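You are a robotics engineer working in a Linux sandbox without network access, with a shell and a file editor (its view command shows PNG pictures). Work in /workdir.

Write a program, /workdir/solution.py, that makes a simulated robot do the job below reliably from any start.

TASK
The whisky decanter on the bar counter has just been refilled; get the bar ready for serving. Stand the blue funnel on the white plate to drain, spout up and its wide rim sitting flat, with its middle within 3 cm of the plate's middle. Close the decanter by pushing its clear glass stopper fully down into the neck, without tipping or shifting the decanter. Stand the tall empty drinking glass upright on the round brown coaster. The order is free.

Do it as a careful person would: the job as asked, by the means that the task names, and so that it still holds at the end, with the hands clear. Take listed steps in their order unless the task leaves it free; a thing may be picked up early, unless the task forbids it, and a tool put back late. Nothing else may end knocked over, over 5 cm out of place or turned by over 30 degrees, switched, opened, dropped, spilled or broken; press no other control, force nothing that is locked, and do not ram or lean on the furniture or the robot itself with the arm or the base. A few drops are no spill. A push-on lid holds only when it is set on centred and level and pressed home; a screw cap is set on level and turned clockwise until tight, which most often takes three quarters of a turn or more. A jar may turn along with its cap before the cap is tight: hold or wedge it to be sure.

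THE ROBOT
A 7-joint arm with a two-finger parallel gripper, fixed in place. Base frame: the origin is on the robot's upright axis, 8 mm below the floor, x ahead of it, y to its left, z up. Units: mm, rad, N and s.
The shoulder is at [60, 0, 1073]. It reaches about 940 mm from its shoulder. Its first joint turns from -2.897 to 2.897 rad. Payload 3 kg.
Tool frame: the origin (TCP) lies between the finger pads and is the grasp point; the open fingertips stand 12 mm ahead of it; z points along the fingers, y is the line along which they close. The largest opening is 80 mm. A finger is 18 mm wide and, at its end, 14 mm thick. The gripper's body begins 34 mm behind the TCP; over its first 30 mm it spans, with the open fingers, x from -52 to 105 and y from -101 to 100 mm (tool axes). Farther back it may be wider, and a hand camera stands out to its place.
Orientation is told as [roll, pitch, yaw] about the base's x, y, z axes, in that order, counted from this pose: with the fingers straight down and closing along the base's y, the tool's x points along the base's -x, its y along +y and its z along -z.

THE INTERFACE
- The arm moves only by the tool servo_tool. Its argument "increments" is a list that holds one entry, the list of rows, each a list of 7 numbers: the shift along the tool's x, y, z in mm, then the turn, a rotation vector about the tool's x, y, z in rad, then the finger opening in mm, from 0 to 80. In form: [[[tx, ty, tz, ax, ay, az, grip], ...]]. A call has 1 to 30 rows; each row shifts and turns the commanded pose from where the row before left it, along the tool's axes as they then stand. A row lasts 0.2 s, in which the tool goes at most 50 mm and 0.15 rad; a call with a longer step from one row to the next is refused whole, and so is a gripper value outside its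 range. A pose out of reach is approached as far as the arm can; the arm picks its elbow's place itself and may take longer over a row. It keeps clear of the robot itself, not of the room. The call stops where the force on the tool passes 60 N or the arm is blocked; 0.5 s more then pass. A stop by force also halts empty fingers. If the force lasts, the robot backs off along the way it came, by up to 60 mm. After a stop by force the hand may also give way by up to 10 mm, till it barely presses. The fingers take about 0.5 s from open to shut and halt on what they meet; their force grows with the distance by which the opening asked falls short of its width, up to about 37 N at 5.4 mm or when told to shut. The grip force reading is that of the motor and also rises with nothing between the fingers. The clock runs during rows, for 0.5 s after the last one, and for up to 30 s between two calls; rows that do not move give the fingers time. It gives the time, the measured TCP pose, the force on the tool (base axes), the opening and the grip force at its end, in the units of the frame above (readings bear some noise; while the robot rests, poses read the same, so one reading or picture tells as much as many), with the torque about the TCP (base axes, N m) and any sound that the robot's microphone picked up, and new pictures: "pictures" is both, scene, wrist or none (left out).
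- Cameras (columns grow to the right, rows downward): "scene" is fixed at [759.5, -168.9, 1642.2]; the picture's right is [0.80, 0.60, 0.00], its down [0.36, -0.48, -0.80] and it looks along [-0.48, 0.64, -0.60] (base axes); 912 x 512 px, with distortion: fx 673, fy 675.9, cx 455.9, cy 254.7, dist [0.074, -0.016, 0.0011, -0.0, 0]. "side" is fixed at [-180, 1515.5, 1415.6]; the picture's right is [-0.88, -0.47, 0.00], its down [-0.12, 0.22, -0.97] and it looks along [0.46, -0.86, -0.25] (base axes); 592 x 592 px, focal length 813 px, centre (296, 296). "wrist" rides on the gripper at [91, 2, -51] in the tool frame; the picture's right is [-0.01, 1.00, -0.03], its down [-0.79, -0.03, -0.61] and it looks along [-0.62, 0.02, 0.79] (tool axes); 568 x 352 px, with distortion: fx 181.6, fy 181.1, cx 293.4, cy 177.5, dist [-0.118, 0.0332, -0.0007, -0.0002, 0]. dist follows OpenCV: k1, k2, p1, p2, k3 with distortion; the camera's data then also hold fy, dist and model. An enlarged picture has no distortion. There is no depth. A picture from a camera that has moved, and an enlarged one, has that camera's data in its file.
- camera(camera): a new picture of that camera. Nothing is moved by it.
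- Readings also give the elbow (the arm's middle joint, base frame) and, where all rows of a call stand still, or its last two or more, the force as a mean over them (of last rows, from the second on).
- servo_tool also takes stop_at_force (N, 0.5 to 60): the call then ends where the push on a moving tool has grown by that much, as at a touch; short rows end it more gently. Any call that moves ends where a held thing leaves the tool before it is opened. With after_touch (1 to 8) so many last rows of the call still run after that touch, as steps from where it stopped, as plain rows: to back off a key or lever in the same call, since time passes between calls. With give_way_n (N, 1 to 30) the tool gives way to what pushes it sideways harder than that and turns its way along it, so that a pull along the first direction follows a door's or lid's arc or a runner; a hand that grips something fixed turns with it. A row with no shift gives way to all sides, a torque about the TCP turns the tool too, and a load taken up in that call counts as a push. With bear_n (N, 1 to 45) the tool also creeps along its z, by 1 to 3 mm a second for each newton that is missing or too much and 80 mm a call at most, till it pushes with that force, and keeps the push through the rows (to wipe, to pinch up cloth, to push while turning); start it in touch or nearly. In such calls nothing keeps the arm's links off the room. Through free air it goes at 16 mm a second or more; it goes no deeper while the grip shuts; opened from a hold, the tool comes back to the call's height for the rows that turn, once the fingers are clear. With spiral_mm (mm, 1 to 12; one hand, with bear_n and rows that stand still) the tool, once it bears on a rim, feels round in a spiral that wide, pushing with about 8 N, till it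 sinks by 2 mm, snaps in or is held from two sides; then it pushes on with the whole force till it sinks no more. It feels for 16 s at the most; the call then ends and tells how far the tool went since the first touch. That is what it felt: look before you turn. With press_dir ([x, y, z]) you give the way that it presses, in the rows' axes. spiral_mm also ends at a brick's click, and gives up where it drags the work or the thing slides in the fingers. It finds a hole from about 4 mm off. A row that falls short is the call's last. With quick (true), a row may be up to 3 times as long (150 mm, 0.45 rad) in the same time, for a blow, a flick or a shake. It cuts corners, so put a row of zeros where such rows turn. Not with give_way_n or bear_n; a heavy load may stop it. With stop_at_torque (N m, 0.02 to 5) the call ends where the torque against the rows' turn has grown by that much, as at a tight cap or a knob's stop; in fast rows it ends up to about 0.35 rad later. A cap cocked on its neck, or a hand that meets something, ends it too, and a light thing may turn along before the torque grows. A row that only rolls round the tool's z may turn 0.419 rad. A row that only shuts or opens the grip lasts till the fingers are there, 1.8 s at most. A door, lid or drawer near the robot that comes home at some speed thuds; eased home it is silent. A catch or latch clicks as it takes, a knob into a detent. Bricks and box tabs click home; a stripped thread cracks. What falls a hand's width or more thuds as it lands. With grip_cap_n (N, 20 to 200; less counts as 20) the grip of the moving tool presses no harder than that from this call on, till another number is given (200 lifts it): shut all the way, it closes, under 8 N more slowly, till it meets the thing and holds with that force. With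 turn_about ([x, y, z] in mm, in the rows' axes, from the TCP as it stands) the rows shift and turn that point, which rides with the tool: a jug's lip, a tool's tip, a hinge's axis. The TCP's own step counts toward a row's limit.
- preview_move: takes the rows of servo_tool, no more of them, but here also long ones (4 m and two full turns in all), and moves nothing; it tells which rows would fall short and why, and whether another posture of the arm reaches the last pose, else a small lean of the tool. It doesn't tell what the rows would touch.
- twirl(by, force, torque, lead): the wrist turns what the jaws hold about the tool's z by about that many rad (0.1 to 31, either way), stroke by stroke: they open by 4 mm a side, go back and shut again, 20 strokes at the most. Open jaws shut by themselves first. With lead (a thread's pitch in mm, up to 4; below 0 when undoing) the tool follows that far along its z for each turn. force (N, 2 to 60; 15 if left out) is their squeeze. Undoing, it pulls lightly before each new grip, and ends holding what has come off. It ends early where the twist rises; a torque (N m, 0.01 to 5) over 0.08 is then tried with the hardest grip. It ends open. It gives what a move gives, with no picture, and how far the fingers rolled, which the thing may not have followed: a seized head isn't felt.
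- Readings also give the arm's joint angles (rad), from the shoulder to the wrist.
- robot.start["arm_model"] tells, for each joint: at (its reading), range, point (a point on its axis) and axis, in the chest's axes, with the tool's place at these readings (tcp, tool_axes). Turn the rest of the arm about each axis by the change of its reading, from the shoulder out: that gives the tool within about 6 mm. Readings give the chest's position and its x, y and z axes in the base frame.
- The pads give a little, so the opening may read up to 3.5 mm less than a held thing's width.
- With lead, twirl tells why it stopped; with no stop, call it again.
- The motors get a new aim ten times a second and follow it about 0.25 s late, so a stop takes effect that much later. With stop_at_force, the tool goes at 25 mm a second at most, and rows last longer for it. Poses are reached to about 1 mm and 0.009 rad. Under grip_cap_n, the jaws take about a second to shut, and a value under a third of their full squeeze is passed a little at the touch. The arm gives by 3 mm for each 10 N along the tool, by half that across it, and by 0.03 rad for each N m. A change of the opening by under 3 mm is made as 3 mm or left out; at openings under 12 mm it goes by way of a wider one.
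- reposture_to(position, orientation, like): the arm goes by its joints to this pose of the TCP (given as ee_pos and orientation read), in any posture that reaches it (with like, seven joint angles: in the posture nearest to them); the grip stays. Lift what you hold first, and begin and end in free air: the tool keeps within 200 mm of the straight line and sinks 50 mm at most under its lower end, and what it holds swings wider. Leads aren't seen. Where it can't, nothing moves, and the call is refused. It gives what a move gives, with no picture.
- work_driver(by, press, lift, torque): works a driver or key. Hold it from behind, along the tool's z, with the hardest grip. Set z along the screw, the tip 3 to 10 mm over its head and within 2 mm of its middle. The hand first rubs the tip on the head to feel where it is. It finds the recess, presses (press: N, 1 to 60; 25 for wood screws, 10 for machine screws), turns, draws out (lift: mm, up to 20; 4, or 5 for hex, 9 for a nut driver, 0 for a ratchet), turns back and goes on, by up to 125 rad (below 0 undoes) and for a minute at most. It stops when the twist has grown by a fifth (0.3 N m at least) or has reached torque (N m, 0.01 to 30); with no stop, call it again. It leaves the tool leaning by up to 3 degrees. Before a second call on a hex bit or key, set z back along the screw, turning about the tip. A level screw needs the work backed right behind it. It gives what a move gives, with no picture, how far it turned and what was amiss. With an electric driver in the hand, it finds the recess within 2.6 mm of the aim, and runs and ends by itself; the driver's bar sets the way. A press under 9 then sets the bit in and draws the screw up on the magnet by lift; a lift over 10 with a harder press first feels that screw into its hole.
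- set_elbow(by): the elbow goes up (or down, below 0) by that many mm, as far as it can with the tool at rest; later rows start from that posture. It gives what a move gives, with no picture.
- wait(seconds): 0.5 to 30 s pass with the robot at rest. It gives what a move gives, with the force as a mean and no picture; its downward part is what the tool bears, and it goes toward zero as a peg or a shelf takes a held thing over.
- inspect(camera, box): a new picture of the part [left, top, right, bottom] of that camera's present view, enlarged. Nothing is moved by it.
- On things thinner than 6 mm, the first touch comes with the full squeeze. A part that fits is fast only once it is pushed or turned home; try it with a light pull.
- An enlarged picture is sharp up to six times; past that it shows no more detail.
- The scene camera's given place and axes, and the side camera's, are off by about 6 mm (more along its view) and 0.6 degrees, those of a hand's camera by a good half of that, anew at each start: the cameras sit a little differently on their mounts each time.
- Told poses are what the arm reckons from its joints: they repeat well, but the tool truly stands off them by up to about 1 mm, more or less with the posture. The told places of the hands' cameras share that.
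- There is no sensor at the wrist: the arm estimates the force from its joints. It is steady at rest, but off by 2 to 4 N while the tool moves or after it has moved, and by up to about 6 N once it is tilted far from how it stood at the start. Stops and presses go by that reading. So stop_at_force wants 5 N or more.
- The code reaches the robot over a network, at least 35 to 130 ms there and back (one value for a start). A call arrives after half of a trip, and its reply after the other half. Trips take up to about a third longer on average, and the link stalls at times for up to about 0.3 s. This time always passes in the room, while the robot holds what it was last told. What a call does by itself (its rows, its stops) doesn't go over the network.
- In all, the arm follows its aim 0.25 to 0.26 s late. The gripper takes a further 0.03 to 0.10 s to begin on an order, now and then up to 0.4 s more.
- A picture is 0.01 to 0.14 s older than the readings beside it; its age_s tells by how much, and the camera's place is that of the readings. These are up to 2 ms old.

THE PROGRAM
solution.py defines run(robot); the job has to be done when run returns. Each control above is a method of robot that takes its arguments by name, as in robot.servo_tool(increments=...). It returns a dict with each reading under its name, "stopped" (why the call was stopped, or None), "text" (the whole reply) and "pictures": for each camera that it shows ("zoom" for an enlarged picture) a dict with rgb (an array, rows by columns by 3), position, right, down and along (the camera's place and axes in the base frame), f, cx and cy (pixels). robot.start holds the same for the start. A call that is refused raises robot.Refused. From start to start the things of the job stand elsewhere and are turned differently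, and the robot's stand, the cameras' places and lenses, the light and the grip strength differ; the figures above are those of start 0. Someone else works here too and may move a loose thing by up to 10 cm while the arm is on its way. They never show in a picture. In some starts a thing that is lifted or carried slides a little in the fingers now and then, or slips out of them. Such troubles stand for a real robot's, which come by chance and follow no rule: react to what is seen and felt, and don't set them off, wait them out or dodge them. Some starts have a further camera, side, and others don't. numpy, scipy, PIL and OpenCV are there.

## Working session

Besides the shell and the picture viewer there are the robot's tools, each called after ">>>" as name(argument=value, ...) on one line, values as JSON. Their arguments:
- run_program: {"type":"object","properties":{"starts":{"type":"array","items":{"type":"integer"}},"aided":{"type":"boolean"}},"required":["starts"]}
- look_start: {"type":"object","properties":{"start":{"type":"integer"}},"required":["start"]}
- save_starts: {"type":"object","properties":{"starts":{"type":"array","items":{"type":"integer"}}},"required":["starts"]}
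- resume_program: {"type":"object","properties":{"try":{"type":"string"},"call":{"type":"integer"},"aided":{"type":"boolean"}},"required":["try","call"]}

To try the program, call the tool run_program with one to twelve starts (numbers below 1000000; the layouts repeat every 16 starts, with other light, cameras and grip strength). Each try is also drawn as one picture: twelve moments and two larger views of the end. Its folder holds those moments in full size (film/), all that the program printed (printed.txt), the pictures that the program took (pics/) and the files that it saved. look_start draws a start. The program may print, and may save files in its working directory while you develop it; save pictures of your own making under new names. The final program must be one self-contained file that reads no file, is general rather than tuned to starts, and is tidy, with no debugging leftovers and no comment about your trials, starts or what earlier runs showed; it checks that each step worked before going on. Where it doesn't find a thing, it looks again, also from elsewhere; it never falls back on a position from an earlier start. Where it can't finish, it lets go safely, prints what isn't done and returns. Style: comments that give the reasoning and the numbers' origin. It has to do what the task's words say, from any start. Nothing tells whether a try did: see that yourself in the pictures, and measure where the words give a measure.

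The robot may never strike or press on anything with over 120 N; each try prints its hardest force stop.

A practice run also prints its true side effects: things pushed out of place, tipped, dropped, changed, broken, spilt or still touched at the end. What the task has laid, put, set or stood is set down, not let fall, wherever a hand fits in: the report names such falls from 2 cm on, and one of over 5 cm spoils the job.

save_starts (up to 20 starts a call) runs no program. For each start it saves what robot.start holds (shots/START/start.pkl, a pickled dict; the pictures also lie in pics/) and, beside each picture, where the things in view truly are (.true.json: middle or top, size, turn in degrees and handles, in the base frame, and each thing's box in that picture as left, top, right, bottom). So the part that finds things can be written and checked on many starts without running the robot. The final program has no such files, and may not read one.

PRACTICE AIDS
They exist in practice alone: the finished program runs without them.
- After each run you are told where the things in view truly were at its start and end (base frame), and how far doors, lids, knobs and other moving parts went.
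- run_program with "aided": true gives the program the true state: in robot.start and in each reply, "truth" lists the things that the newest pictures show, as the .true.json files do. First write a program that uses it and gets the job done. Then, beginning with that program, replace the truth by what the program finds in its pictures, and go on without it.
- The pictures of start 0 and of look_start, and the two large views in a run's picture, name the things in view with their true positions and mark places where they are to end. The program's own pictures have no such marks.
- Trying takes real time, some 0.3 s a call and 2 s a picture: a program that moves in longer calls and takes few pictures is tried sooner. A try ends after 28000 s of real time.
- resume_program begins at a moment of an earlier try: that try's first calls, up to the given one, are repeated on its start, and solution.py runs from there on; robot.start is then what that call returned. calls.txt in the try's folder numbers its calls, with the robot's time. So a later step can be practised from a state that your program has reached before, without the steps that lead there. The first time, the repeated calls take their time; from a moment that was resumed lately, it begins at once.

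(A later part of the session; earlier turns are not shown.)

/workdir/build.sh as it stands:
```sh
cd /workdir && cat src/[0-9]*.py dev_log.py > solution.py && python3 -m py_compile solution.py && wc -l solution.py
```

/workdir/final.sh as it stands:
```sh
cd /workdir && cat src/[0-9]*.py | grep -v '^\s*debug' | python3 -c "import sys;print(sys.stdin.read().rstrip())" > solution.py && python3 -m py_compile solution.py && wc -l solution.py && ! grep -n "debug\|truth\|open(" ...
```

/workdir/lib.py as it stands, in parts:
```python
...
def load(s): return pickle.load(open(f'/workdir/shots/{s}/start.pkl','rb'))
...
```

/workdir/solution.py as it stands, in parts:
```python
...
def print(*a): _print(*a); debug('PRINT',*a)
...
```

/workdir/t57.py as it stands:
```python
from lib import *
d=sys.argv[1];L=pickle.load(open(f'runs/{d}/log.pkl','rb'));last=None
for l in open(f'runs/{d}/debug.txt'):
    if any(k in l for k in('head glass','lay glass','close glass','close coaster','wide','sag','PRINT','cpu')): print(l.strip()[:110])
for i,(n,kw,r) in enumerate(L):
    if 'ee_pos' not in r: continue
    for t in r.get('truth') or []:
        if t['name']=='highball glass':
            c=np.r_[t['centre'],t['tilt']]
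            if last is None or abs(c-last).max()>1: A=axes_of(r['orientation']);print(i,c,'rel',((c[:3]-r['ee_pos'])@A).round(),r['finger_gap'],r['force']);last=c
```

```bash
cd /workdir && cp solution.py dev_052.py; cp final_031.py solution.py; for s in 57 48; do echo == $s; python3 t57.py 052_start$s | grep -v "^[0-9] \|^[0-9][0-9] " | tail -34; grep sag runs/052_start$s/debug.txt; done; echo; cat runs/052_start53/debug.txt | cut -c1-130 | sed -n 8,60p; python3 - <<'E'
import pickle,numpy as np
L=pickle.load(open('runs/052_start53/log.pkl','rb'));last={}
for i,(n,kw,r) in enumerate(L):
    for t in r.get('truth') or []:
        if t['name'] in('side plate','coaster','highball glass'):
            c=np.r_[t['centre'],t['tilt']]
            if t['name'] not in last or abs(c-last[t['name']]).max()>1: print(i,n,t['name'],c,r.get('ee_pos'),r.get('force'));last[t['name']]=c
E
```

```text
== 57
[29] PRINT lay dir 352 [319. 293. -42.]
[29] head glass 1.03 0.00 65.83 -0.16 Grip -1.60
[33] close glass 0.48 [-7.  -1.5  0. ]
[36] wide glass 0.42 [-1.  0.  0.]
[98] lay glass [1.4 0.7] 146.96 96.95 146.96
[158] head glass 0.90 0 26.18 -1.48 Righting -1.60
[164] close glass 0.58 [-2.5 -0.5  0. ]
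[169] head glass 0.90 0 31.02 -0.32
[174] close coaster 0.82 [-1.  1.  0.]
[179] sag 0.02 [ 37.  48.  63.  85.  95. 161. 146. 118.  92.  69.  48.  38.  27.  21.  24.  22.  18.  17.  18.
[208] PRINT The bar is ready.
[208] cpu 60
169 [684. 238. 962.  69.] rel [26.  1. 57.] 62.9 [-0.2, 1.2, -3.4]
170 [660. 300. 966.  61.] rel [26.  3. 56.] 62.6 [0.9, 0.3, 2.3]
171 [620. 362. 979.  44.] rel [42.  0. 43.] 62.4 [1.5, -0.7, 3.6]
172 [ 644.  470. 1000.   13.] rel [42.  0. 43.] 62.4 [2.1, 0.3, -4.6]
173 [ 644.  470. 1004.   14.] rel [41.  0. 43.] 62.4 [1.4, 0.8, -3.3]
175 [ 662.  559. 1016.    1.] rel [41.  0. 43.] 62.4 [1.3, 0.5, -4.0]
180 [660. 558. 988.   0.] rel [42.  0. 43.] 62.4 [1.4, 1.4, -2.1]
[179] sag 0.02 [ 37.  48.  63.  85.  95. 161. 146. 118.  92.  69.  48.  38.  27.  21.  24.  22.  18.  17.  18.  13.  10.  12.  14.  18.  20.]
== 48
[27] PRINT lay dir 6 [349. 337. -42.]
[27] head glass 0.62 0.00 18.47 -0.16 Grip -1.60
[31] close glass 0.81 [-1. -3.  0.]
[94] lay glass [1.1 1.1] 195.02 133.66 195.02
[100] wide funnel 0.66 [61.9 -7.6  0. ]
[153] head glass 1.15 0 27.25 -1.68 Righting -1.60
[158] close glass 0.69 [-1.  0.  0.]
[163] head glass 1.15 0 52.84 0.00
[169] close coaster 0.37 [-8.5 -4.5  0. ]
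[172] wide coaster 1.00 [-0.9 -4.3  0. ]
[173] close coaster 0.39 [-10.  -2.   0.]
[173] head glass 1.15 0 60.35 0.00
[175] close coaster 0.51 [-4.5  3.   0. ]
[178] wide coaster 1.00 [10.1  2.5  0. ]
[179] close coaster 0.39 [-8.  3.  0.]
[183] sag -0.00 [ 33.  41.  50.  61.  74. 103.  88.  77.  64.  43.  32.  24.  19.  16.  14.  18.  19.  17.  17
[211] PRINT The bar is ready.
[211] cpu 56
163 [ 503.  561. 1000.   90.] rel [51. -0. 29.] 65.1 [-0.7, -0.5, -1.8]
164 [ 416.  465. 1000.   78.] rel [51. -0. 28.] 65.1 [0.2, 0.2, -0.9]
165 [ 361.  380. 1001.   64.] rel [51. -0. 29.] 65.1 [1.0, -0.4, -3.3]
166 [ 430.  464. 1025.   35.] rel [51.  0. 29.] 65.1 [-1.3, -2.4, -1.9]
167 [ 521.  591. 1031.   11.] rel [51.  1. 29.] 65.1 [-0.7, -1.6, 0.8]
180 [ 565.  668. 1030.    0.] rel [51.  0. 29.] 65.1 [-2.0, -2.0, -0.1]
184 [ 565.  668. 1002.    0.] rel [51. -0. 29.] 65.1 [-2.6, -2.3, 2.4]
[183] sag -0.00 [ 33.  41.  50.  61.  74. 103.  88.  77.  64.  43.  32.  24.  19.  16.  14.  18.  19.  17.  17.  17.  12.  11.  10.   9.   7.]

[27] PRINT lay dir 319 [286. 298. -42.]
[27] head glass 1.01 0.00 39.31 -0.08 Grip -1.60
[30] close glass 0.73 [-4. -4.  0.]
[33] wide glass 0.55 [ 1. -1.  0.]
[37] gap 64.90 [-0.3 -1.4  0.6]
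[44] PRINT prelude: the arm fell short: None
[46]   ! stopped in row 10: the force on the tool changed b | heard: None
[47]   ! stopped in row 3: the force on the tool changed by | heard: None
[72] coaster [ 56. 378.   0.] 0.86
[72] plate [170. 102.   0.] 0.70
[72] funnel [387. 145.   0.] 0.78 0.00
[72] glass [181.  81.   0.] 0.62 0.03
[72] decanter [552.  45.   0.] 0.87
[72] stopper [519. 246.   0.] 0.70 0.13 0.21
[72] lean glass 3.85 1.01 -0.00 0.00
[72] ERR dz -0.7 co 1.5 pl 1.3 fu 1.4 gl 1.6 de 1.1 st 1.4
[72] head glass 0.90 -3.14 106.57 -1.60 Grip -1.60
[74] close glass 0.88 [0.5 1.  0. ]
[78] gap 64.90 [ 1.2 -0.5  0.1]
[79] head glass 0.90 -3.14 46.26 0.00
[88] close coaster 0.66 [ 1.  -0.5  0. ]
[90]   ! stopped in row 10: the force on the tool changed b | heard: None
[91]   ! stopped in row 4: the force on the tool changed by | heard: None
[91] touch [ 0.4 -0.2 20.9] 62.60
[94] head funnel 0.40 -3.14 39.00 0.08 Grip -1.60
[97] close funnel 0.84 [ 0.5 -1.   0. ]
[101] gap 16.70 [ 0.  -0.1  0.2]
[102] head funnel 0.40 -3.14 79.63 0.00
[105] close plate 0.67 [-0.5 -1.   0. ]
[107]   ! stopped in row 29: the force on the tool changed b | heard: None
[108]   ! stopped in row 4: the force on the tool changed by | heard: None
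[108] touch [9.9 3.2 1.1] 16.70
[111] head stopper 0.05 0 30.39 -0.08 Grip -1.60
[115] close stopper 0.67 [ 1.  -0.5  0. ]
[119] gap 47.60 [-0.2 -0.8 -0.1]
[120] head stopper 0.05 0 24.60 0.24
[125] close decanter 0.64 [-0.5 -0.5  0. ]
[127] close stopper 0.68 [ 0.   0.  -0.5]
[129]   ! stopped in row 22: the force on the tool changed b | heard: snap
[130]   ! stopped in row 4: the force on the tool changed by | heard: None
[130] touch [-0.3  0.5 -0.8] 47.60
[155] coaster [ 56. 376.   0.] 0.81
[155] plate [168.  98.   0.] 0.70
[155] funnel [174. 109.   5.] 0.80 1.05
[155] glass [ 55. 379.   7.] 0.40 0.89
[155] decanter [551.  46.   0.] 0.94
[155] stopper [552.  44. 185.] 0.14 0.66 0.20
[155] ERR dz -0.7 co 1.1 pl 1.8 fu 1.8 gl 1.0 de 2.0 st 2.5
[158] PRINT The bar is ready.
[158] cpu 35
0 start side plate [227. 430. 928.   0.] [418.3, 245.7, 1287.0] [0.0, 0.0, 0.0]
0 start highball glass [496. 490. 991.   0.] [418.3, 245.7, 1287.0] [0.0, 0.0, 0.0]
0 start coaster [326. 725. 922.   0.] [418.3, 245.7, 1287.0] [0.0, 0.0, 0.0]
38 servo_tool highball glass [492. 486. 995.   1.] [490.4, 486.7, 1078.0] [0.2, -1.9, -1.3]
39 servo_tool highball glass [ 367.  422. 1013.    3.] [370.5, 429.1, 1097.0] [-0.7, -0.6, -2.7]
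41 servo_tool highball glass [ 280.  371. 1015.    6.] [290.3, 382.7, 1097.7] [0.2, -0.5, -3.4]
42 servo_tool side plate [229. 419. 928.   0.] [254.5, 373.3, 1082.2] [0.0, 0.6, 0.2]
42 servo_tool highball glass [ 235.  368. 1002.    7.] [254.5, 373.3, 1082.2] [0.0, 0.6, 0.2]
44 servo_tool side plate [242. 434. 928.   0.] [250.6, 405.6, 1063.1] [-0.3, -0.4, 20.2]
44 servo_tool highball glass [235. 411. 997.   0.] [250.6, 405.6, 1063.1] [-0.3, -0.4, 20.2]
45 servo_tool highball glass [2.330e+02 4.090e+02 1.007e+03 1.000e+00] [249.0, 404.9, 1073.3] [0.3, -0.4, -3.9]
46 servo_tool highball glass [233. 410. 997.   1.] [249.3, 405.5, 1063.1] [-0.8, -0.9, -3.3]
79 servo_tool highball glass [ 234.  411. 1009.    0.] [228.3, 414.0, 1084.7] [0.3, -1.5, -3.7]
80 servo_tool highball glass [ 240.  427. 1068.    0.] [233.9, 426.9, 1143.6] [0.8, -1.0, -2.4]
82 servo_tool highball glass [ 247.  455. 1075.    0.] [242.5, 451.8, 1150.3] [0.9, -1.1, -3.1]
84 servo_tool highball glass [ 265.  526. 1039.    0.] [263.0, 521.0, 1114.3] [-0.5, -0.4, -2.8]
86 servo_tool highball glass [ 306.  648. 1019.    4.] [300.6, 640.9, 1097.6] [0.0, -1.3, -2.2]
89 servo_tool highball glass [ 328.  728. 1009.    4.] [323.5, 719.7, 1087.6] [-0.8, -1.4, -3.2]
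90 servo_tool highball glass [329. 727. 999.   3.] [323.8, 718.9, 1077.8] [-0.6, -0.7, -1.3]
91 servo_tool coaster [326. 727. 922.   0.] [323.7, 718.9, 1077.8] [-0.5, -0.8, -1.3]
92 servo_tool highball glass [328. 721. 998.   0.] [323.7, 718.9, 1077.7] [-0.4, -0.7, 0.6]
```

```bash
cd /workdir && sh build.sh; sed -n 205,212p runs/046_start51/calls.txt; sed -n 140,147p runs/046_start60/calls.txt
```

```text
1924 solution.py
205 411.1 s reposture_to
206 411.3 s inspect
207 411.4 s inspect
208 411.6 s inspect
209 413.4 s reposture_to
210 413.5 s inspect
211 416.2 s reposture_to
212 417.6 s reposture_to
140 301.1 s servo_tool
141 303.4 s servo_tool
142 305.6 s servo_tool
143 312.0 s servo_tool
144 313.6 s servo_tool
145 315.2 s servo_tool
146 317.9 s reposture_to
147 319.6 s reposture_to
```

>>> resume_program(try="046_start51", call=241, aided=true)

```text
start 51: the program ran to its end; ended at 1027 s after 292 calls; force stops 0; side effects: none; picture: runs/053_start51/film.png
truly, at the start (base frame, mm): funnel middle [410.0, 299.0, 976.0], turned -24.0 degrees; side plate middle [237.0, 559.0, 923.0], turned 32.0 degrees; crystal decanter middle [498.0, 171.0, 1017.0], turned -140.0 degrees; highball glass middle [487.0, 546.0, 986.0], turned 135.0 degrees; coaster middle [344.0, 742.0, 917.0], turned -161.0 degrees
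truly, at the end (base frame, mm): funnel middle [238.0, 560.0, 982.0], turned 38.0 degrees; side plate middle [237.0, 559.0, 923.0], turned 32.0 degrees; crystal decanter middle [498.0, 171.0, 1017.0], turned -140.0 degrees; highball glass middle [347.0, 740.0, 993.0], turned 13.0 degrees; coaster middle [344.0, 742.0, 917.0], turned -161.0 degrees; decanter stopper middle [498.0, 171.0, 1136.0], turned -56.0 degrees
truly, parts that move: left bar cabinet drawer slides from 0 (shut) to 408 (open) mm: 0 at the start, 0 to 0 on the way, 0 at the end
Not done: the stopper is not in its place at the decanter.
```

>>> resume_program(try="046_start60", call=91, aided=true)

```text
start 60: the program ran to its end; ended at 491 s after 151 calls; force stops 0; side effects: none; picture: runs/054_start60/film.png
truly, at the start (base frame, mm): funnel middle [514.0, 135.0, 985.0], turned 114.0 degrees; side plate middle [587.0, 384.0, 933.0], turned -146.0 degrees; crystal decanter middle [533.0, -53.0, 1027.0], turned 65.0 degrees; highball glass middle [740.0, 183.0, 996.0], turned 86.0 degrees; coaster middle [864.0, 290.0, 926.0], turned -170.0 degrees
truly, at the end (base frame, mm): funnel middle [587.0, 385.0, 992.0], turned 150.0 degrees; side plate middle [587.0, 384.0, 933.0], turned -146.0 degrees; crystal decanter middle [533.0, -53.0, 1027.0], turned 65.0 degrees; highball glass middle [863.0, 290.0, 1003.0], turned 101.0 degrees; coaster middle [864.0, 290.0, 926.0], turned -170.0 degrees; decanter stopper middle [533.0, -53.0, 1146.0], turned -74.0 degrees; whisky tumbler middle [783.0, 313.0, 1460.0], turned -80.0 degrees
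truly, parts that move: left bar cabinet drawer slides from 0 (shut) to 408 (open) mm: 0 at the start, 0 to 0 on the way, 0 at the end
The bar is ready.
```

```bash
cd /workdir && cp final_031.py solution.py; for s in 053_start51 054_start60; do echo == $s; python3 t57.py $s | head -50; grep sag runs/$s/debug.txt; done; grep -c snap runs/053_start51/debug.txt; grep -n snap runs/046_start51/debug.txt | head -3
```

```text
== 053_start51
[45] lay glass [-1.1 -1.1] 160.19 160.19 110.54
[59] head glass 1.05 0 39.55 1.39 Righting -1.60
[64] close glass 0.37 [-1.  -1.5  0. ]
[69] head glass 1.05 0 70.68 -1.36
[75] close coaster 0.37 [-2.   1.5  0. ]
[79] sag 0.06 [15. 20. 21. 28. 38. 48. 82. 90. 82. 70. 55. 42. 39. 25. 23. 28. 25. 21. 14. 12.  6.  3.  1.  1.
[83] sag 0.04 [ 22.  41.  40.  46.  65.  95. 102.  83.  79.  60.  55.  38.  20.  22.  21.  16.  21.  18.  15. 
[288] PRINT Not done: the stopper is not in its place at the decanter.
[288] cpu 81
0 [454. 587. 944.  89.] rel [-353.    7.  372.] 80.0 [-1.4, -1.3, 2.2]
69 [455. 587. 985.  84.] rel [45. -0. 38.] 65.0 [-0.3, -1.4, -3.1]
70 [404. 479. 986.  72.] rel [45.  0. 39.] 65.0 [-0.1, 1.3, -2.2]
71 [352. 401. 991.  60.] rel [45. -0. 39.] 65.0 [-1.1, -0.6, -0.2]
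72 [ 386.  471. 1007.   38.] rel [45. -0. 39.] 65.0 [0.3, -0.8, -2.5]
73 [ 398.  577. 1023.   24.] rel [46. -0. 39.] 65.0 [-1.6, -1.7, 0.1]
74 [ 386.  674. 1026.    9.] rel [46. -1. 39.] 65.0 [-0.3, -0.1, 0.3]
76 [ 350.  740. 1022.    4.] rel [46. -0. 39.] 65.0 [0.3, 2.1, -0.9]
80 [ 346.  740. 1022.    1.] rel [46. -1. 39.] 65.0 [0.2, -0.7, -0.4]
84 [345. 741. 993.   1.] rel [46. -1. 39.] 65.0 [-0.1, -0.2, 2.4]
86 [347. 740. 993.   0.] rel [45. -1. 41.] 73.0 [0.1, -0.3, 2.5]
[79] sag 0.06 [15. 20. 21. 28. 38. 48. 82. 90. 82. 70. 55. 42. 39. 25. 23. 28. 25. 21. 14. 12.  6.  3.  1.  1.  4.]
[83] sag 0.04 [ 22.  41.  40.  46.  65.  95. 102.  83.  79.  60.  55.  38.  20.  22.  21.  16.  21.  18.  15.   7.   1.  -1.  -1.   1.   1.]
== 054_start60
[44] lay glass [ 1.4 -0.7] 195.24 105.57 195.24
[97] head glass 0.90 0 2.07 -2.34 Righting -1.60
[101] close glass 0.62 [-1.  0.  0.]
[106] head glass 0.90 0 30.47 0.00
[113] close coaster 0.22 [-2.5 -1.5  0. ]
[116] wide coaster 0.95 [-0.4 -2.8  0. ]
[120] sag -0.00 [ 39.  46.  67.  78. 145. 160. 123.  92.  80.  58.  39.  32.  29.  18.  15.  12.  10.   9.   7
[147] PRINT The bar is ready.
[147] cpu 41
0 [756. 189. 954.  88.] rel [-457.   -5.  386.] 79.9 [-1.5, -0.1, -1.5]
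106 [ 756.  190. 1001.   89.] rel [44. -0. 42.] 64.4 [0.6, -2.6, -1.3]
107 [ 644.  199. 1001.   73.] rel [44. -0. 41.] 64.4 [-0.8, -1.8, -3.4]
108 [593. 204. 999.  51.] rel [44. -0. 41.] 64.4 [-0.6, -0.7, -3.2]
109 [ 655.  217. 1012.   25.] rel [44.  0. 41.] 64.4 [0.9, -2.0, -4.0]
111 [ 779.  255. 1024.   10.] rel [44.  0. 40.] 64.4 [2.4, -2.7, -3.2]
117 [ 864.  290. 1032.    1.] rel [43.  1. 41.] 64.4 [3.1, -5.1, -2.0]
121 [ 863.  290. 1003.    0.] rel [43.  1. 41.] 64.4 [1.8, -3.4, -0.2]
[120] sag -0.00 [ 39.  46.  67.  78. 145. 160. 123.  92.  80.  58.  39.  32.  29.  18.  15.  12.  10.   9.   7.   6.   8.  13.  15.  12.  11.]
0
47:[138]   ! None | heard: snap
48:[138] press 35 [ 496.   169.9 1187.2] [-2.1  0.1 33.7] 0.00 snap
```

```bash
cd /workdir && sh final.sh && cp solution.py final_055.py && rm -rf src_055 && cp -r src src_055; python3 -m pyflakes solution.py 2>&1 | head; awk 'length>120' solution.py; grep -n -i "start [0-9]\|trial\|earlier\|practice" solution.py
```

```text
1870 solution.py
python3.13: No module named pyflakes
```

>>> run_program(starts=[236,237,238,239,240,241,242,243,244,245,246,247])

```text
start 236: the program ran to its end; ended at 248 s after 124 calls; force stops 0; side effects: none; picture: runs/055_start236/film.png
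truly, at the start (base frame, mm): funnel middle [514.0, 135.0, 985.0], turned 114.0 degrees; side plate middle [587.0, 384.0, 933.0], turned -146.0 degrees; crystal decanter middle [533.0, -53.0, 1027.0], turned 65.0 degrees; highball glass middle [740.0, 183.0, 996.0], turned 86.0 degrees; coaster middle [864.0, 290.0, 926.0], turned -170.0 degrees; whisky tumbler middle [783.0, 81.0, 1460.0], turned -87.0 degrees; decanter stopper middle [683.0, -2.0, 961.0], turned -90.0 degrees; olives jar middle [734.0, -105.0, 979.0], turned -110.0 degrees; whisky tumbler middle [782.0, 199.0, 1460.0], turned -95.0 degrees
truly, at the end (base frame, mm): funnel middle [588.0, 384.0, 992.0], turned 148.0 degrees; side plate middle [587.0, 384.0, 933.0], turned -146.0 degrees; crystal decanter middle [534.0, -53.0, 1027.0], turned 65.0 degrees; highball glass middle [863.0, 288.0, 1003.0], turned 90.0 degrees; coaster middle [864.0, 290.0, 926.0], turned -170.0 degrees; decanter stopper middle [534.0, -53.0, 1146.0], turned -9.0 degrees; whisky tumbler middle [782.0, 199.0, 1460.0], turned -95.0 degrees
truly, parts that move: left bar cabinet drawer slides from 0 (shut) to 408 (open) mm: 0 at the start, 0 to 0 on the way, 0 at the end
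The bar is ready.

start 237: the program ran to its end; ended at 451 s after 257 calls; force stops 0; side effects: decanter/cap broken; picture: runs/055_start237/film.png
truly, at the start (base frame, mm): funnel middle [245.0, 435.0, 987.0], turned -48.0 degrees; side plate middle [116.0, 594.0, 934.0], turned 38.0 degrees; crystal decanter middle [384.0, 334.0, 1028.0], turned 144.0 degrees; highball glass middle [441.0, 589.0, 997.0], turned -38.0 degrees; coaster middle [173.0, 801.0, 928.0], turned 123.0 degrees; decanter stopper middle [486.0, 436.0, 962.0], turned -48.0 degrees; whisky tumbler middle [504.0, 565.0, 1461.0], turned -45.0 degrees; whisky tumbler middle [425.0, 652.0, 1461.0], turned -53.0 degrees; green tea box middle [596.0, 340.0, 984.0], turned -130.0 degrees
truly, at the end (base frame, mm): funnel middle [116.0, 597.0, 993.0], turned -8.0 degrees; side plate middle [116.0, 594.0, 934.0], turned 38.0 degrees; crystal decanter middle [384.0, 334.0, 1028.0], turned 144.0 degrees; highball glass middle [174.0, 799.0, 1004.0], turned -27.0 degrees; coaster middle [173.0, 801.0, 928.0], turned 123.0 degrees; whisky tumbler middle [348.0, 737.0, 1461.0], turned -38.0 degrees; whisky tumbler middle [425.0, 652.0, 1461.0], turned -53.0 degrees
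truly, parts that move: left bar cabinet drawer slides from 0 (shut) to 408 (open) mm: 0 at the start, 0 to 0 on the way, 0 at the end
Looking again, because the stopper slipped out of the fingers.
Looking again, because the stopper is no longer where it was.
Not found: stopper
Not done: the stopper is not in its place at the decanter.

start 238: the program ran to its end; ended at 295 s after 135 calls; force stops 0; side effects: none; picture: runs/055_start238/film.png
truly, at the start (base frame, mm): funnel middle [281.0, 240.0, 972.0], turned -102.0 degrees; side plate middle [99.0, 523.0, 919.0], turned -125.0 degrees; crystal decanter middle [427.0, 134.0, 1013.0], turned 91.0 degrees; highball glass middle [394.0, 496.0, 982.0], turned -25.0 degrees; coaster middle [218.0, 701.0, 913.0], turned 62.0 degrees; whisky tumbler middle [219.0, 671.0, 1447.0], turned -49.0 degrees; whisky tumbler middle [304.0, 592.0, 1447.0], turned -32.0 degrees; whisky tumbler middle [390.0, 516.0, 1447.0], turned -47.0 degrees; shot glass middle [317.0, 732.0, 1432.0], turned -45.0 degrees; shot glass middle [376.0, 677.0, 1432.0], turned -54.0 degrees
truly, at the end (base frame, mm): funnel middle [98.0, 523.0, 978.0], turned 27.0 degrees; side plate middle [99.0, 523.0, 919.0], turned -125.0 degrees; crystal decanter middle [427.0, 133.0, 1013.0], turned 91.0 degrees; highball glass middle [220.0, 699.0, 989.0], turned -8.0 degrees; coaster middle [218.0, 701.0, 913.0], turned 62.0 degrees; decanter stopper middle [427.0, 133.0, 1132.0], turned -49.0 degrees; whisky tumbler middle [304.0, 592.0, 1447.0], turned -32.0 degrees; whisky tumbler middle [390.0, 516.0, 1447.0], turned -47.0 degrees; whisky tumbler middle [219.0, 671.0, 1447.0], turned -49.0 degrees
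truly, parts that move: left glass cabinet right door turns from 0 (shut) to 92 (open) degrees: 0 at the start, 0 to 0 on the way, 0 at the end; left glass cabinet left door turns from 0 (shut) to 92 (open) degrees: 11.7 at the start, 11.7 to 11.7 on the way, 11.7 at the end; left bar cabinet drawer slides from 0 (shut) to 408 (open) mm: 0 at the start, 0 to 0 on the way, 0 at the end
The bar is ready.

start 239: the program ran to its end; ended at 236 s after 127 calls; force stops 0; side effects: none; picture: runs/055_start239/film.png
truly, at the start (base frame, mm): funnel middle [465.0, 120.0, 975.0], turned 68.0 degrees; side plate middle [509.0, 359.0, 923.0], turned -179.0 degrees; crystal decanter middle [444.0, -81.0, 1016.0], turned -137.0 degrees; highball glass middle [683.0, 162.0, 985.0], turned 125.0 degrees; coaster middle [703.0, 416.0, 916.0], turned -32.0 degrees; decanter stopper middle [641.0, 0.0, 951.0], turned -88.0 degrees; whisky tumbler middle [738.0, 87.0, 1450.0], turned -85.0 degrees
truly, at the end (base frame, mm): funnel middle [509.0, 359.0, 982.0], turned 149.0 degrees; side plate middle [509.0, 359.0, 923.0], turned -179.0 degrees; crystal decanter middle [444.0, -81.0, 1016.0], turned -137.0 degrees; highball glass middle [700.0, 417.0, 992.0], turned 130.0 degrees; coaster middle [703.0, 416.0, 916.0], turned -32.0 degrees; decanter stopper middle [444.0, -81.0, 1136.0], turned -90.0 degrees
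truly, parts that move: left bar cabinet drawer slides from 0 (shut) to 408 (open) mm: 0 at the start, 0 to 0 on the way, 0 at the end
The bar is ready.

start 240: the program ran to its end; ended at 243 s after 121 calls; force stops 0; side effects: none; picture: runs/055_start240/film.png
truly, at the start (base frame, mm): funnel middle [325.0, 342.0, 985.0], turned -136.0 degrees; side plate middle [244.0, 553.0, 932.0], turned 112.0 degrees; crystal decanter middle [447.0, 209.0, 1026.0], turned -73.0 degrees; highball glass middle [479.0, 551.0, 995.0], turned -47.0 degrees; coaster middle [576.0, 670.0, 926.0], turned 151.0 degrees; whisky tumbler middle [491.0, 591.0, 1460.0], turned -55.0 degrees; decanter stopper middle [509.0, 356.0, 960.0], turned -11.0 degrees; whisky tumbler middle [418.0, 679.0, 1460.0], turned -40.0 degrees
truly, at the end (base frame, mm): funnel middle [243.0, 553.0, 991.0], turned -93.0 degrees; side plate middle [244.0, 553.0, 932.0], turned 112.0 degrees; crystal decanter middle [448.0, 209.0, 1026.0], turned -73.0 degrees; highball glass middle [574.0, 668.0, 1002.0], turned 36.0 degrees; coaster middle [576.0, 670.0, 926.0], turned 151.0 degrees; decanter stopper middle [448.0, 209.0, 1145.0], turned 7.0 degrees; whisky tumbler middle [418.0, 679.0, 1460.0], turned -40.0 degrees; whisky tumbler middle [491.0, 591.0, 1460.0], turned -55.0 degrees; whisky tumbler middle [345.0, 768.0, 1460.0], turned -58.0 degrees
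truly, parts that move: left bar cabinet drawer slides from 0 (shut) to 408 (open) mm: 0 at the start, 0 to 0 on the way, 0 at the end
The bar is ready.

start 241: the program ran to its end; ended at 236 s after 120 calls; force stops 0; side effects: none; picture: runs/055_start241/film.png
truly, at the start (base frame, mm): funnel middle [386.0, 506.0, 968.0], turned 76.0 degrees; side plate middle [130.0, 543.0, 915.0], turned -27.0 degrees; crystal decanter middle [541.0, 448.0, 1009.0], turned 42.0 degrees; highball glass middle [272.0, 745.0, 978.0], turned 170.0 degrees; coaster middle [114.0, 755.0, 909.0], turned -28.0 degrees
truly, at the end (base frame, mm): funnel middle [130.0, 544.0, 974.0], turned 106.0 degrees; side plate middle [130.0, 543.0, 915.0], turned -27.0 degrees; crystal decanter middle [541.0, 448.0, 1009.0], turned 42.0 degrees; highball glass middle [112.0, 755.0, 985.0], turned -99.0 degrees; coaster middle [114.0, 755.0, 909.0], turned -28.0 degrees; decanter stopper middle [541.0, 448.0, 1128.0], turned -7.0 degrees; whisky tumbler middle [284.0, 755.0, 1443.0], turned -8.0 degrees; bitters bottle middle [338.0, 641.0, 970.0], turned -10.0 degrees
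truly, parts that move: left bar cabinet drawer slides from 0 (shut) to 408 (open) mm: 52.2 at the start, 52.2 to 52.2 on the way, 52.2 at the end
The bar is ready.

start 242: the program ran to its end; ended at 367 s after 180 calls; force stops 0; side effects: none; picture: runs/055_start242/film.png
truly, at the start (base frame, mm): funnel middle [333.0, 453.0, 974.0], turned 65.0 degrees; side plate middle [204.0, 611.0, 922.0], turned -49.0 degrees; crystal decanter middle [443.0, 275.0, 1015.0], turned 89.0 degrees; highball glass middle [468.0, 569.0, 984.0], turned -58.0 degrees; coaster middle [391.0, 689.0, 915.0], turned -94.0 degrees
truly, at the end (base frame, mm): funnel middle [205.0, 613.0, 980.0], turned 84.0 degrees; side plate middle [204.0, 611.0, 922.0], turned -49.0 degrees; crystal decanter middle [443.0, 275.0, 1015.0], turned 89.0 degrees; highball glass middle [390.0, 689.0, 991.0], turned -49.0 degrees; coaster middle [391.0, 689.0, 915.0], turned -94.0 degrees; decanter stopper middle [443.0, 275.0, 1135.0], turned -5.0 degrees
truly, parts that move: left bar cabinet drawer slides from 0 (shut) to 408 (open) mm: 0 at the start, 0 to 0 on the way, 0 at the end
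Looking again, because the stopper slipped out of the fingers.
Looking again, because the stopper slipped out of the fingers.
The bar is ready.

start 243: the program ran to its end; ended at 244 s after 127 calls; force stops 0; side effects: none; picture: runs/055_start243/film.png
truly, at the start (base frame, mm): funnel middle [410.0, 299.0, 976.0], turned -24.0 degrees; side plate middle [237.0, 559.0, 923.0], turned 32.0 degrees; crystal decanter middle [498.0, 171.0, 1017.0], turned -140.0 degrees; highball glass middle [487.0, 546.0, 986.0], turned 135.0 degrees; coaster middle [344.0, 742.0, 917.0], turned -161.0 degrees
truly, at the end (base frame, mm): funnel middle [237.0, 560.0, 982.0], turned 2.0 degrees; side plate middle [237.0, 559.0, 923.0], turned 32.0 degrees; crystal decanter middle [498.0, 171.0, 1017.0], turned -140.0 degrees; highball glass middle [346.0, 742.0, 993.0], turned 147.0 degrees; coaster middle [344.0, 742.0, 917.0], turned -161.0 degrees; whisky tumbler middle [528.0, 588.0, 1451.0], turned -56.0 degrees; decanter stopper middle [498.0, 171.0, 1136.0], turned -60.0 degrees
truly, parts that move: left bar cabinet drawer slides from 0 (shut) to 408 (open) mm: 0 at the start, 0 to 0 on the way, 0 at the end
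The bar is ready.

start 244: the program ran to its end; ended at 226 s after 115 calls; force stops 0; side effects: none; picture: runs/055_start244/film.png
truly, at the start (base frame, mm): funnel middle [342.0, 499.0, 973.0], turned -25.0 degrees; side plate middle [173.0, 657.0, 921.0], turned -24.0 degrees; crystal decanter middle [450.0, 246.0, 1014.0], turned -34.0 degrees; highball glass middle [447.0, 611.0, 983.0], turned -48.0 degrees; coaster middle [314.0, 882.0, 914.0], turned -92.0 degrees; drink can middle [667.0, 333.0, 972.0], turned -141.0 degrees; whisky tumbler middle [609.0, 490.0, 1448.0], turned -35.0 degrees
truly, at the end (base frame, mm): funnel middle [172.0, 656.0, 979.0], turned -5.0 degrees; side plate middle [173.0, 657.0, 921.0], turned -24.0 degrees; crystal decanter middle [450.0, 246.0, 1014.0], turned -34.0 degrees; highball glass middle [314.0, 881.0, 990.0], turned -36.0 degrees; coaster middle [314.0, 882.0, 914.0], turned -92.0 degrees; whisky tumbler middle [358.0, 728.0, 1448.0], turned -34.0 degrees; decanter stopper middle [450.0, 246.0, 1134.0], turned -43.0 degrees; whisky tumbler middle [440.0, 649.0, 1448.0], turned -49.0 degrees
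truly, parts that move: left bar cabinet drawer slides from 0 (shut) to 408 (open) mm: 0 at the start, 0 to 0 on the way, 0 at the end
The bar is ready.

start 245: the program ran to its end; ended at 242 s after 118 calls; force stops 0; side effects: none; picture: runs/055_start245/film.png
truly, at the start (base frame, mm): funnel middle [429.0, 331.0, 981.0], turned 174.0 degrees; side plate middle [227.0, 430.0, 928.0], turned 41.0 degrees; crystal decanter middle [501.0, 148.0, 1022.0], turned -23.0 degrees; highball glass middle [496.0, 490.0, 991.0], turned 166.0 degrees; coaster middle [326.0, 725.0, 922.0], turned 79.0 degrees
truly, at the end (base frame, mm): funnel middle [226.0, 431.0, 987.0], turned -163.0 degrees; side plate middle [227.0, 430.0, 928.0], turned 41.0 degrees; crystal decanter middle [501.0, 148.0, 1022.0], turned -23.0 degrees; highball glass middle [326.0, 726.0, 998.0], turned -180.0 degrees; coaster middle [326.0, 725.0, 922.0], turned 79.0 degrees; decanter stopper middle [501.0, 148.0, 1141.0], turned -47.0 degrees
truly, parts that move: left bar cabinet drawer slides from 0 (shut) to 408 (open) mm: 0 at the start, 0 to 0 on the way, 0 at the end; middle bar cabinet drawer slides from 0 (shut) to 334 (open) mm: 0 at the start, 0 to 0 on the way, 0 at the end
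The bar is ready.

start 246: the program ran to its end; ended at 262 s after 128 calls; force stops 0; side effects: none; picture: runs/055_start246/film.png
truly, at the start (base frame, mm): funnel middle [328.0, 432.0, 984.0], turned -141.0 degrees; side plate middle [179.0, 664.0, 932.0], turned 85.0 degrees; crystal decanter middle [430.0, 268.0, 1026.0], turned -130.0 degrees; highball glass middle [417.0, 555.0, 995.0], turned -64.0 degrees; coaster middle [346.0, 884.0, 925.0], turned -28.0 degrees
truly, at the end (base frame, mm): funnel middle [180.0, 664.0, 991.0], turned -125.0 degrees; side plate middle [179.0, 664.0, 932.0], turned 85.0 degrees; crystal decanter middle [430.0, 267.0, 1026.0], turned -130.0 degrees; highball glass middle [346.0, 885.0, 1002.0], turned -71.0 degrees; coaster middle [346.0, 884.0, 925.0], turned -28.0 degrees; whisky tumbler middle [347.0, 734.0, 1459.0], turned -36.0 degrees; decanter stopper middle [430.0, 267.0, 1145.0], turned -38.0 degrees; whisky tumbler middle [427.0, 652.0, 1459.0], turned -51.0 degrees; whisky tumbler middle [268.0, 818.0, 1459.0], turned -54.0 degrees; raspberry syrup bottle middle [370.0, 673.0, 1031.0], turned -78.0 degrees
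truly, parts that move: left bar cabinet drawer slides from 0 (shut) to 408 (open) mm: 0 at the start, 0 to 0 on the way, 0 at the end
The bar is ready.

start 247: the program ran to its end; ended at 297 s after 148 calls; force stops 0; side effects: none; picture: runs/055_start247/film.png
truly, at the start (base frame, mm): funnel middle [424.0, 350.0, 968.0], turned -130.0 degrees; side plate middle [257.0, 519.0, 915.0], turned 101.0 degrees; crystal decanter middle [523.0, 220.0, 1009.0], turned -138.0 degrees; highball glass middle [471.0, 554.0, 978.0], turned 37.0 degrees; coaster middle [391.0, 790.0, 909.0], turned 167.0 degrees; whisky tumbler middle [588.0, 508.0, 1443.0], turned -47.0 degrees; whisky tumbler middle [662.0, 420.0, 1443.0], turned -42.0 degrees
truly, at the end (base frame, mm): funnel middle [259.0, 520.0, 974.0], turned -95.0 degrees; side plate middle [257.0, 519.0, 915.0], turned 101.0 degrees; crystal decanter middle [524.0, 220.0, 1009.0], turned -138.0 degrees; highball glass middle [392.0, 788.0, 985.0], turned 57.0 degrees; coaster middle [391.0, 790.0, 909.0], turned 167.0 degrees
truly, parts that move: left bar cabinet drawer slides from 0 (shut) to 408 (open) mm: 0 at the start, 0 to 0 on the way, 0 at the end
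Looking again, because the glass slipped out of the fingers.
The bar is ready.
```

View /workdir/runs/055_start237/film.png

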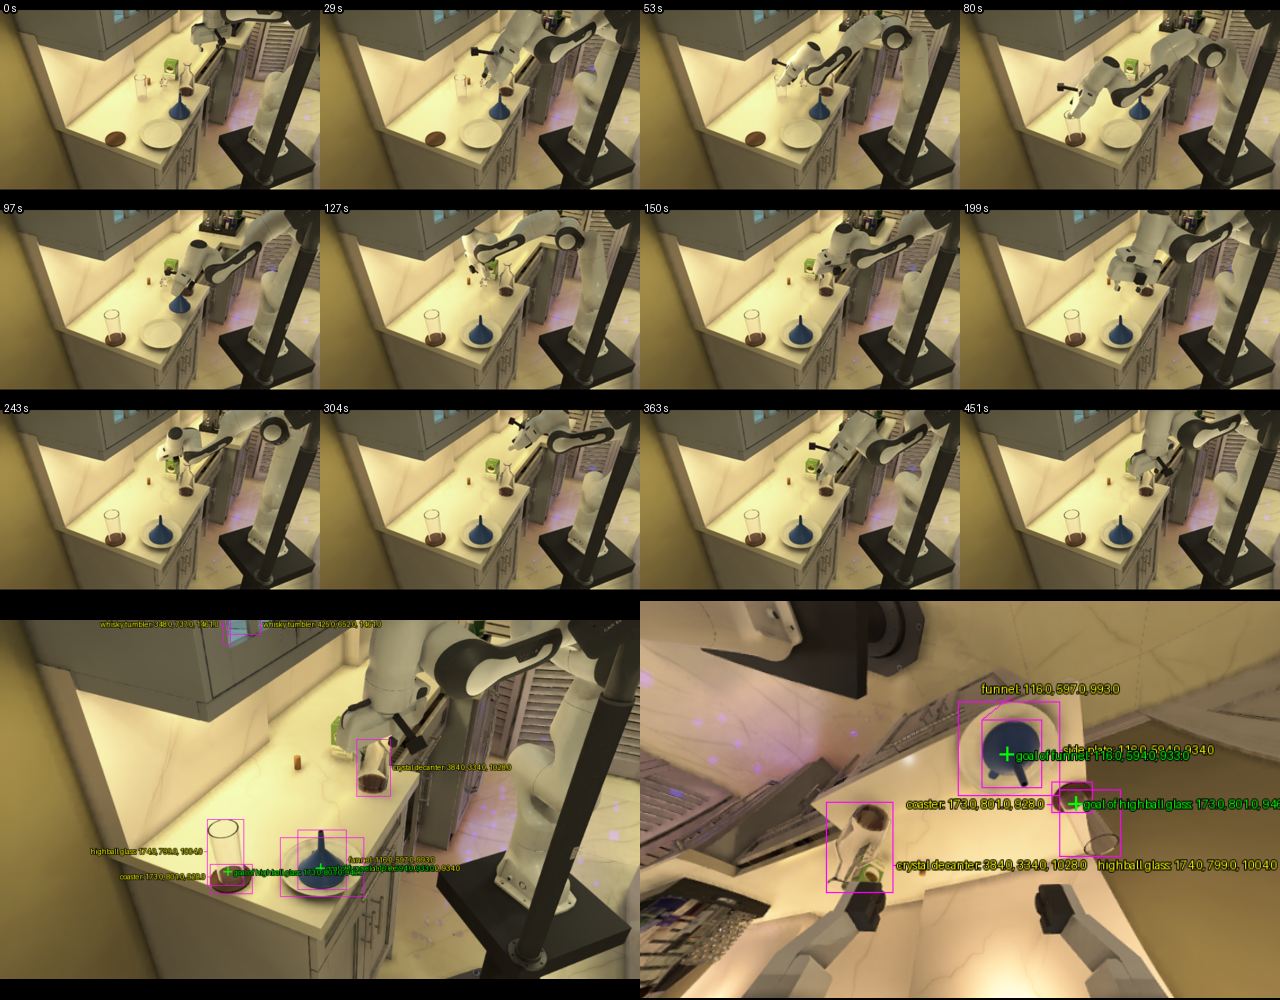

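View /workdir/runs/055_start247/film.png

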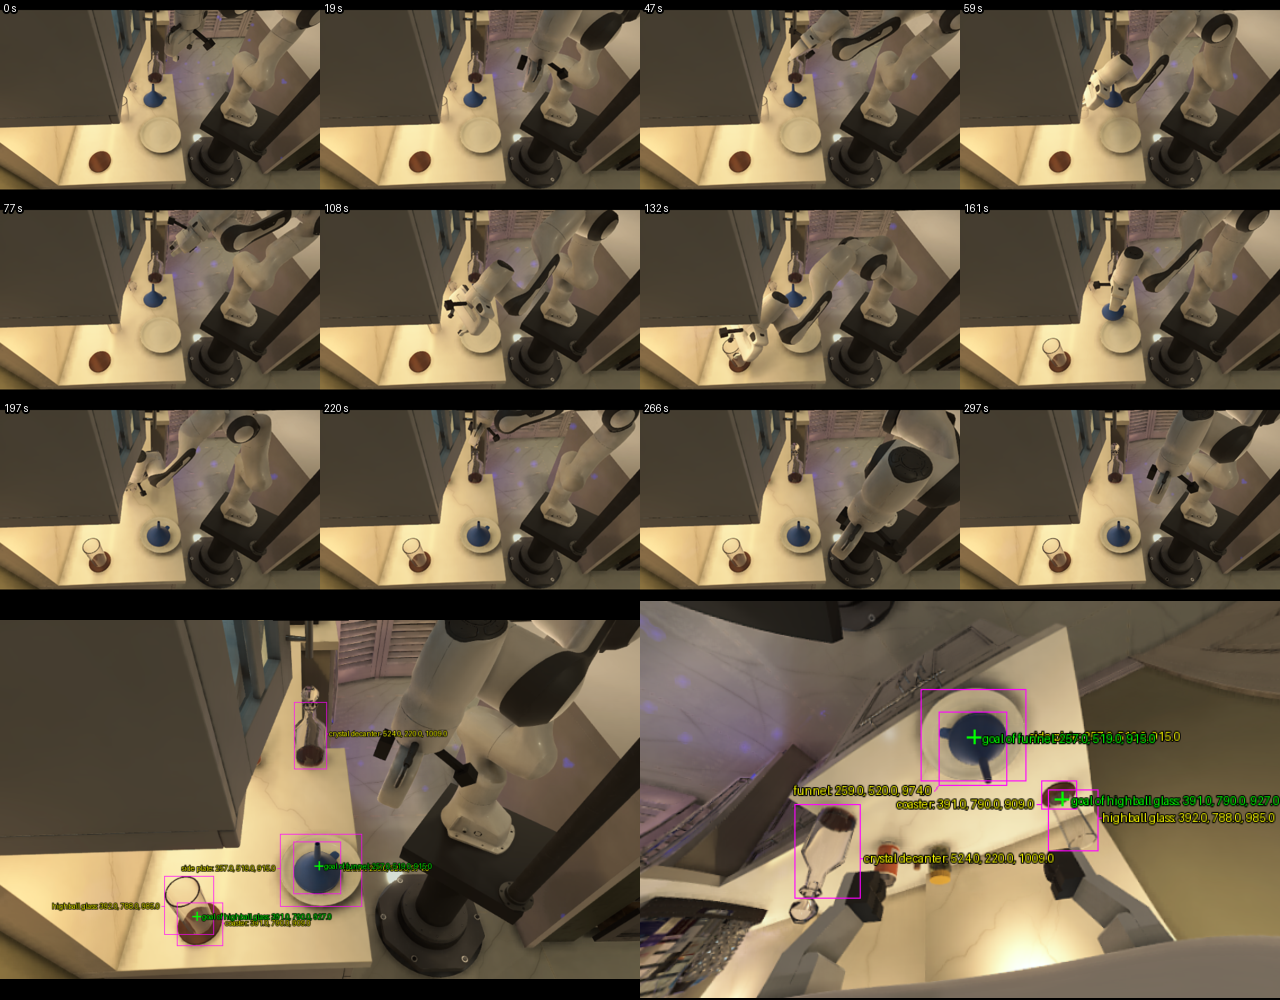

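```bash
cd /workdir && awk '{printf "%s:%s:%s ", $1,$2,substr($4,1,3)}' runs/055_start237/calls.txt | cut -c600-2400; echo; ls runs/055_start237/pics | grep png | tr '\n' ' '; cat runs/055_start237/pics/030_zoom.json
```

```text
2:93.0:ser 53:94.2:ser 54:97.4:ser 55:101.3:ser 56:105.0:ser 57:105.1:ins 58:106.2:ser 59:112.6:ser 60:114.0:ser 61:115.5:ser 62:116.9:ser 63:119.6:ser 64:122.4:rep 65:125.1:rep 66:126.7:rep 67:127.6:rep 68:127.7:ins 69:129.1:ser 70:133.1:ser 71:134.5:ser 72:136.0:ser 73:138.4:ser 74:141.7:ser 75:143.3:ser 76:148.8:rep 77:150.3:rep 78:152.2:rep 79:153.1:rep 80:153.3:ins 81:155.8:rep 82:155.9:ins 83:159.0:rep 84:160.0:rep 85:160.1:ins 86:162.0:rep 87:162.1:ins 88:162.3:ins 89:162.4:ins 90:170.1:rep 91:171.3:rep 92:171.4:ins 93:173.8:rep 94:175.0:rep 95:176.6:rep 96:176.7:ins 97:178.3:rep 98:178.5:ins 99:185.2:rep 100:185.3:ins 101:187.0:rep 102:187.1:ins 103:189.8:rep 104:191.2:rep 105:192.2:rep 106:193.8:rep 107:194.8:rep 108:194.9:ins 109:198.7:rep 110:203.8:rep 111:203.9:ins 112:204.1:ins 113:204.2:ins 114:206.2:rep 115:206.3:ins 116:209.0:rep 117:210.3:rep 118:210.4:ins 119:212.9:rep 120:213.0:ins 121:227.7:rep 122:228.9:rep 123:230.6:rep 124:232.1:rep 125:232.2:ins 126:232.5:ins 127:232.7:ins 128:232.9:ins 129:233.2:ins 130:234.6:ser 131:238.3:ser 132:239.5:ser 133:242.6:rep 134:244.7:rep 135:246.0:rep 136:246.1:ins 137:247.8:rep 138:247.9:ins 139:250.6:rep 140:251.9:rep 141:253.6:rep 142:254.6:rep 143:254.7:ins 144:258.4:rep 145:263.6:rep 146:263.7:ins 147:263.8:ins 148:264.0:ins 149:265.9:rep 150:266.0:ins 151:268.8:rep 152:270.1:rep 153:270.2:ins 154:272.7:rep 155:272.8:ins 156:279.1:rep 157:279.2:ins 158:281.7:rep 159:281.8:ins 160:284.9:rep 161:285.9:rep 162:286.0:ins 163:287.9:rep 164:288.0:ins 165:288.1:ins 166:288.3:ins 167:295.9:rep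 168:297.1:rep 169:297.2:ins 170:299.8:rep 171:301.1:rep 172:302.8:rep 173:304.0:rep 174:304.1:ins 175:305.9:rep 176:306.0:ins 177:318.5:rep 178:318.6:ins 179:320.3:rep 180:320.4:ins 181:322.9:rep 182:324.0:rep 183:325.4:rep 184:3

000_scene.png 000_side.png 000_wrist.png 003_wrist.png 006_wrist.png 010_zoom.png 013_zoom.png 016_zoom.png 018_zoom.png 019_zoom.png 020_zoom.png 024_zoom.png 030_zoom.png 032_zoom.png 037_zoom.png 048_zoom.png 061_zoom.png 072_zoom.png 086_zoom.png 101_zoom.png 103_zoom.png 107_zoom.png 109_zoom.png 110_zoom.png 111_zoom.png 115_zoom.png 119_zoom.png 121_zoom.png 124_zoom.png 126_zoom.png 132_zoom.png 136_zoom.png 137_zoom.png 138_zoom.png 140_zoom.png 144_zoom.png 146_zoom.png 152_zoom.png 153_zoom.png 154_zoom.png 155_zoom.png 156_zoom.png 164_zoom.png 166_zoom.png 171_zoom.png 175_zoom.png 176_zoom.png 177_zoom.png 179_zoom.png 182_zoom.png 185_zoom.png 187_zoom.png 189_zoom.png 192_zoom.png 195_zoom.png 196_zoom.png 197_zoom.png 200_zoom.png 206_zoom.png 208_zoom.png 210_zoom.png 213_zoom.png 217_zoom.png 220_zoom.png 221_zoom.png 222_zoom.png 224_zoom.png 227_zoom.png 229_zoom.png 231_zoom.png 233_zoom.png 235_zoom.png 237_zoom.png 238_zoom.png 239_zoom.png 243_zoom.png 247_zoom.png 249_zoom.png 252_zoom.png 254_zoom.png 259_zoom.png 262_zoom.png 263_zoom.png 264_zoom.png 266_zoom.png 270_zoom.png 272_zoom.png 274_zoom.png 276_zoom.png 279_zoom.png 281_zoom.png 282_zoom.png 283_zoom.png 286_zoom.png 290_zoom.png 292_zoom.png {"position": [329.5, 357.3, 1360.6], "right": [0.8114, -0.5845, 0.0022], "down": [-0.5583, -0.776, -0.2936], "along": [0.1732, 0.2369, -0.956], "f": 202.2, "cx": 293.1, "cy": 199.8, "age_s": 0.033}
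```

```bash
cd /workdir && cat > probe3.py <<'E'
def run(robot):
    s = robot.start
    print({k: s.get(k) for k in ("ee_pos", "orientation", "finger_gap", "force", "stopped", "heard")})
    print([t for t in s.get("truth") or [] if "stopper" in t["name"]])
    for k in range(4):
        for cam in ("wrist", "scene", "side"):
            try: r = robot.camera(camera=cam)
            except robot.Refused: continue
            for t in r.get("truth") or []:
                if "stopper" in t["name"]: print(k, cam, t["centre"], t["tilt"])
        print(robot.wait(seconds=0.5).get("heard"))
E
cp probe3.py solution.py
```

```text
(no output)
```

>>> resume_program(try="055_start237", call=74, aided=true)

```text
start 237: the program ran to its end; ended at 149 s after 16 calls; force stops 0; side effects: stored wine was pushed out of place; picture: runs/056_start237/film.png
truly, at the start (base frame, mm): funnel middle [245.0, 435.0, 987.0], turned -48.0 degrees; side plate middle [116.0, 594.0, 934.0], turned 38.0 degrees; crystal decanter middle [384.0, 334.0, 1028.0], turned 144.0 degrees; highball glass middle [441.0, 589.0, 997.0], turned -38.0 degrees; coaster middle [173.0, 801.0, 928.0], turned 123.0 degrees; decanter stopper middle [486.0, 436.0, 962.0], turned -48.0 degrees; whisky tumbler middle [504.0, 565.0, 1461.0], turned -45.0 degrees; whisky tumbler middle [581.0, 480.0, 1461.0], turned -40.0 degrees; whisky tumbler middle [425.0, 652.0, 1461.0], turned -53.0 degrees
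truly, at the end (base frame, mm): funnel middle [116.0, 597.0, 993.0], turned -8.0 degrees; side plate middle [116.0, 594.0, 934.0], turned 38.0 degrees; crystal decanter middle [384.0, 334.0, 1028.0], turned 144.0 degrees; highball glass middle [174.0, 799.0, 1004.0], turned -26.0 degrees; coaster middle [173.0, 801.0, 928.0], turned 123.0 degrees; decanter stopper middle [487.0, 435.0, 962.0], turned -44.0 degrees; wine cork middle [574.0, 502.0, 946.0], turned -48.0 degrees; left bar cabinet drawer middle [338.0, 556.0, 783.0], slid to 0.0 (shut 0.0, open 408.0); whisky tumbler middle [581.0, 480.0, 1461.0], turned -40.0 degrees; whisky tumbler middle [504.0, 565.0, 1461.0], turned -45.0 degrees; coaster middle [689.0, 148.0, 787.0], turned -63.0 degrees
truly, parts that move: left bar cabinet drawer slides from 0 (shut) to 408 (open) mm: 0 at the start, 0 to 0 on the way, 0 at the end
{'ee_pos': [485.8, 437.7, 1054.6], 'orientation': [-0.002, 0.197, 1.601], 'finger_gap': 0.0, 'force': [0.7, 0.5, -0.3], 'stopped': None, 'heard': None}
[{'name': 'decanter stopper', 'centre': [487.0, 435.0, 962.0], 'size': [48.0, 48.0, 76.0], 'yaw': -44.0, 'tilt': 0, 'foot_top_z': [924.0, 1000.0]}]
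0 wrist [487.0, 435.0, 962.0] 0
0 scene [487.0, 435.0, 962.0] 0
0 side [487.0, 435.0, 962.0] 0
None
1 wrist [487.0, 435.0, 962.0] 0
1 scene [487.0, 435.0, 962.0] 0
1 side [487.0, 435.0, 962.0] 0
None
2 wrist [487.0, 435.0, 962.0] 0
2 scene [487.0, 435.0, 962.0] 0
2 side [487.0, 435.0, 962.0] 0
None
3 wrist [487.0, 435.0, 962.0] 0
3 scene [487.0, 435.0, 962.0] 0
3 side [487.0, 435.0, 962.0] 0
None
```

```bash
cd /workdir && cp final_055.py solution.py; ls runs | tail -2; ls runs/056_start237/pics | grep png | tr '\n' ' '
```

```text
055_start247
056_start237
096_wrist.png 097_scene.png 098_side.png 100_wrist.png 101_scene.png 102_side.png 104_wrist.png 105_scene.png 106_side.png 108_wrist.png 109_scene.png 110_side.png 
```

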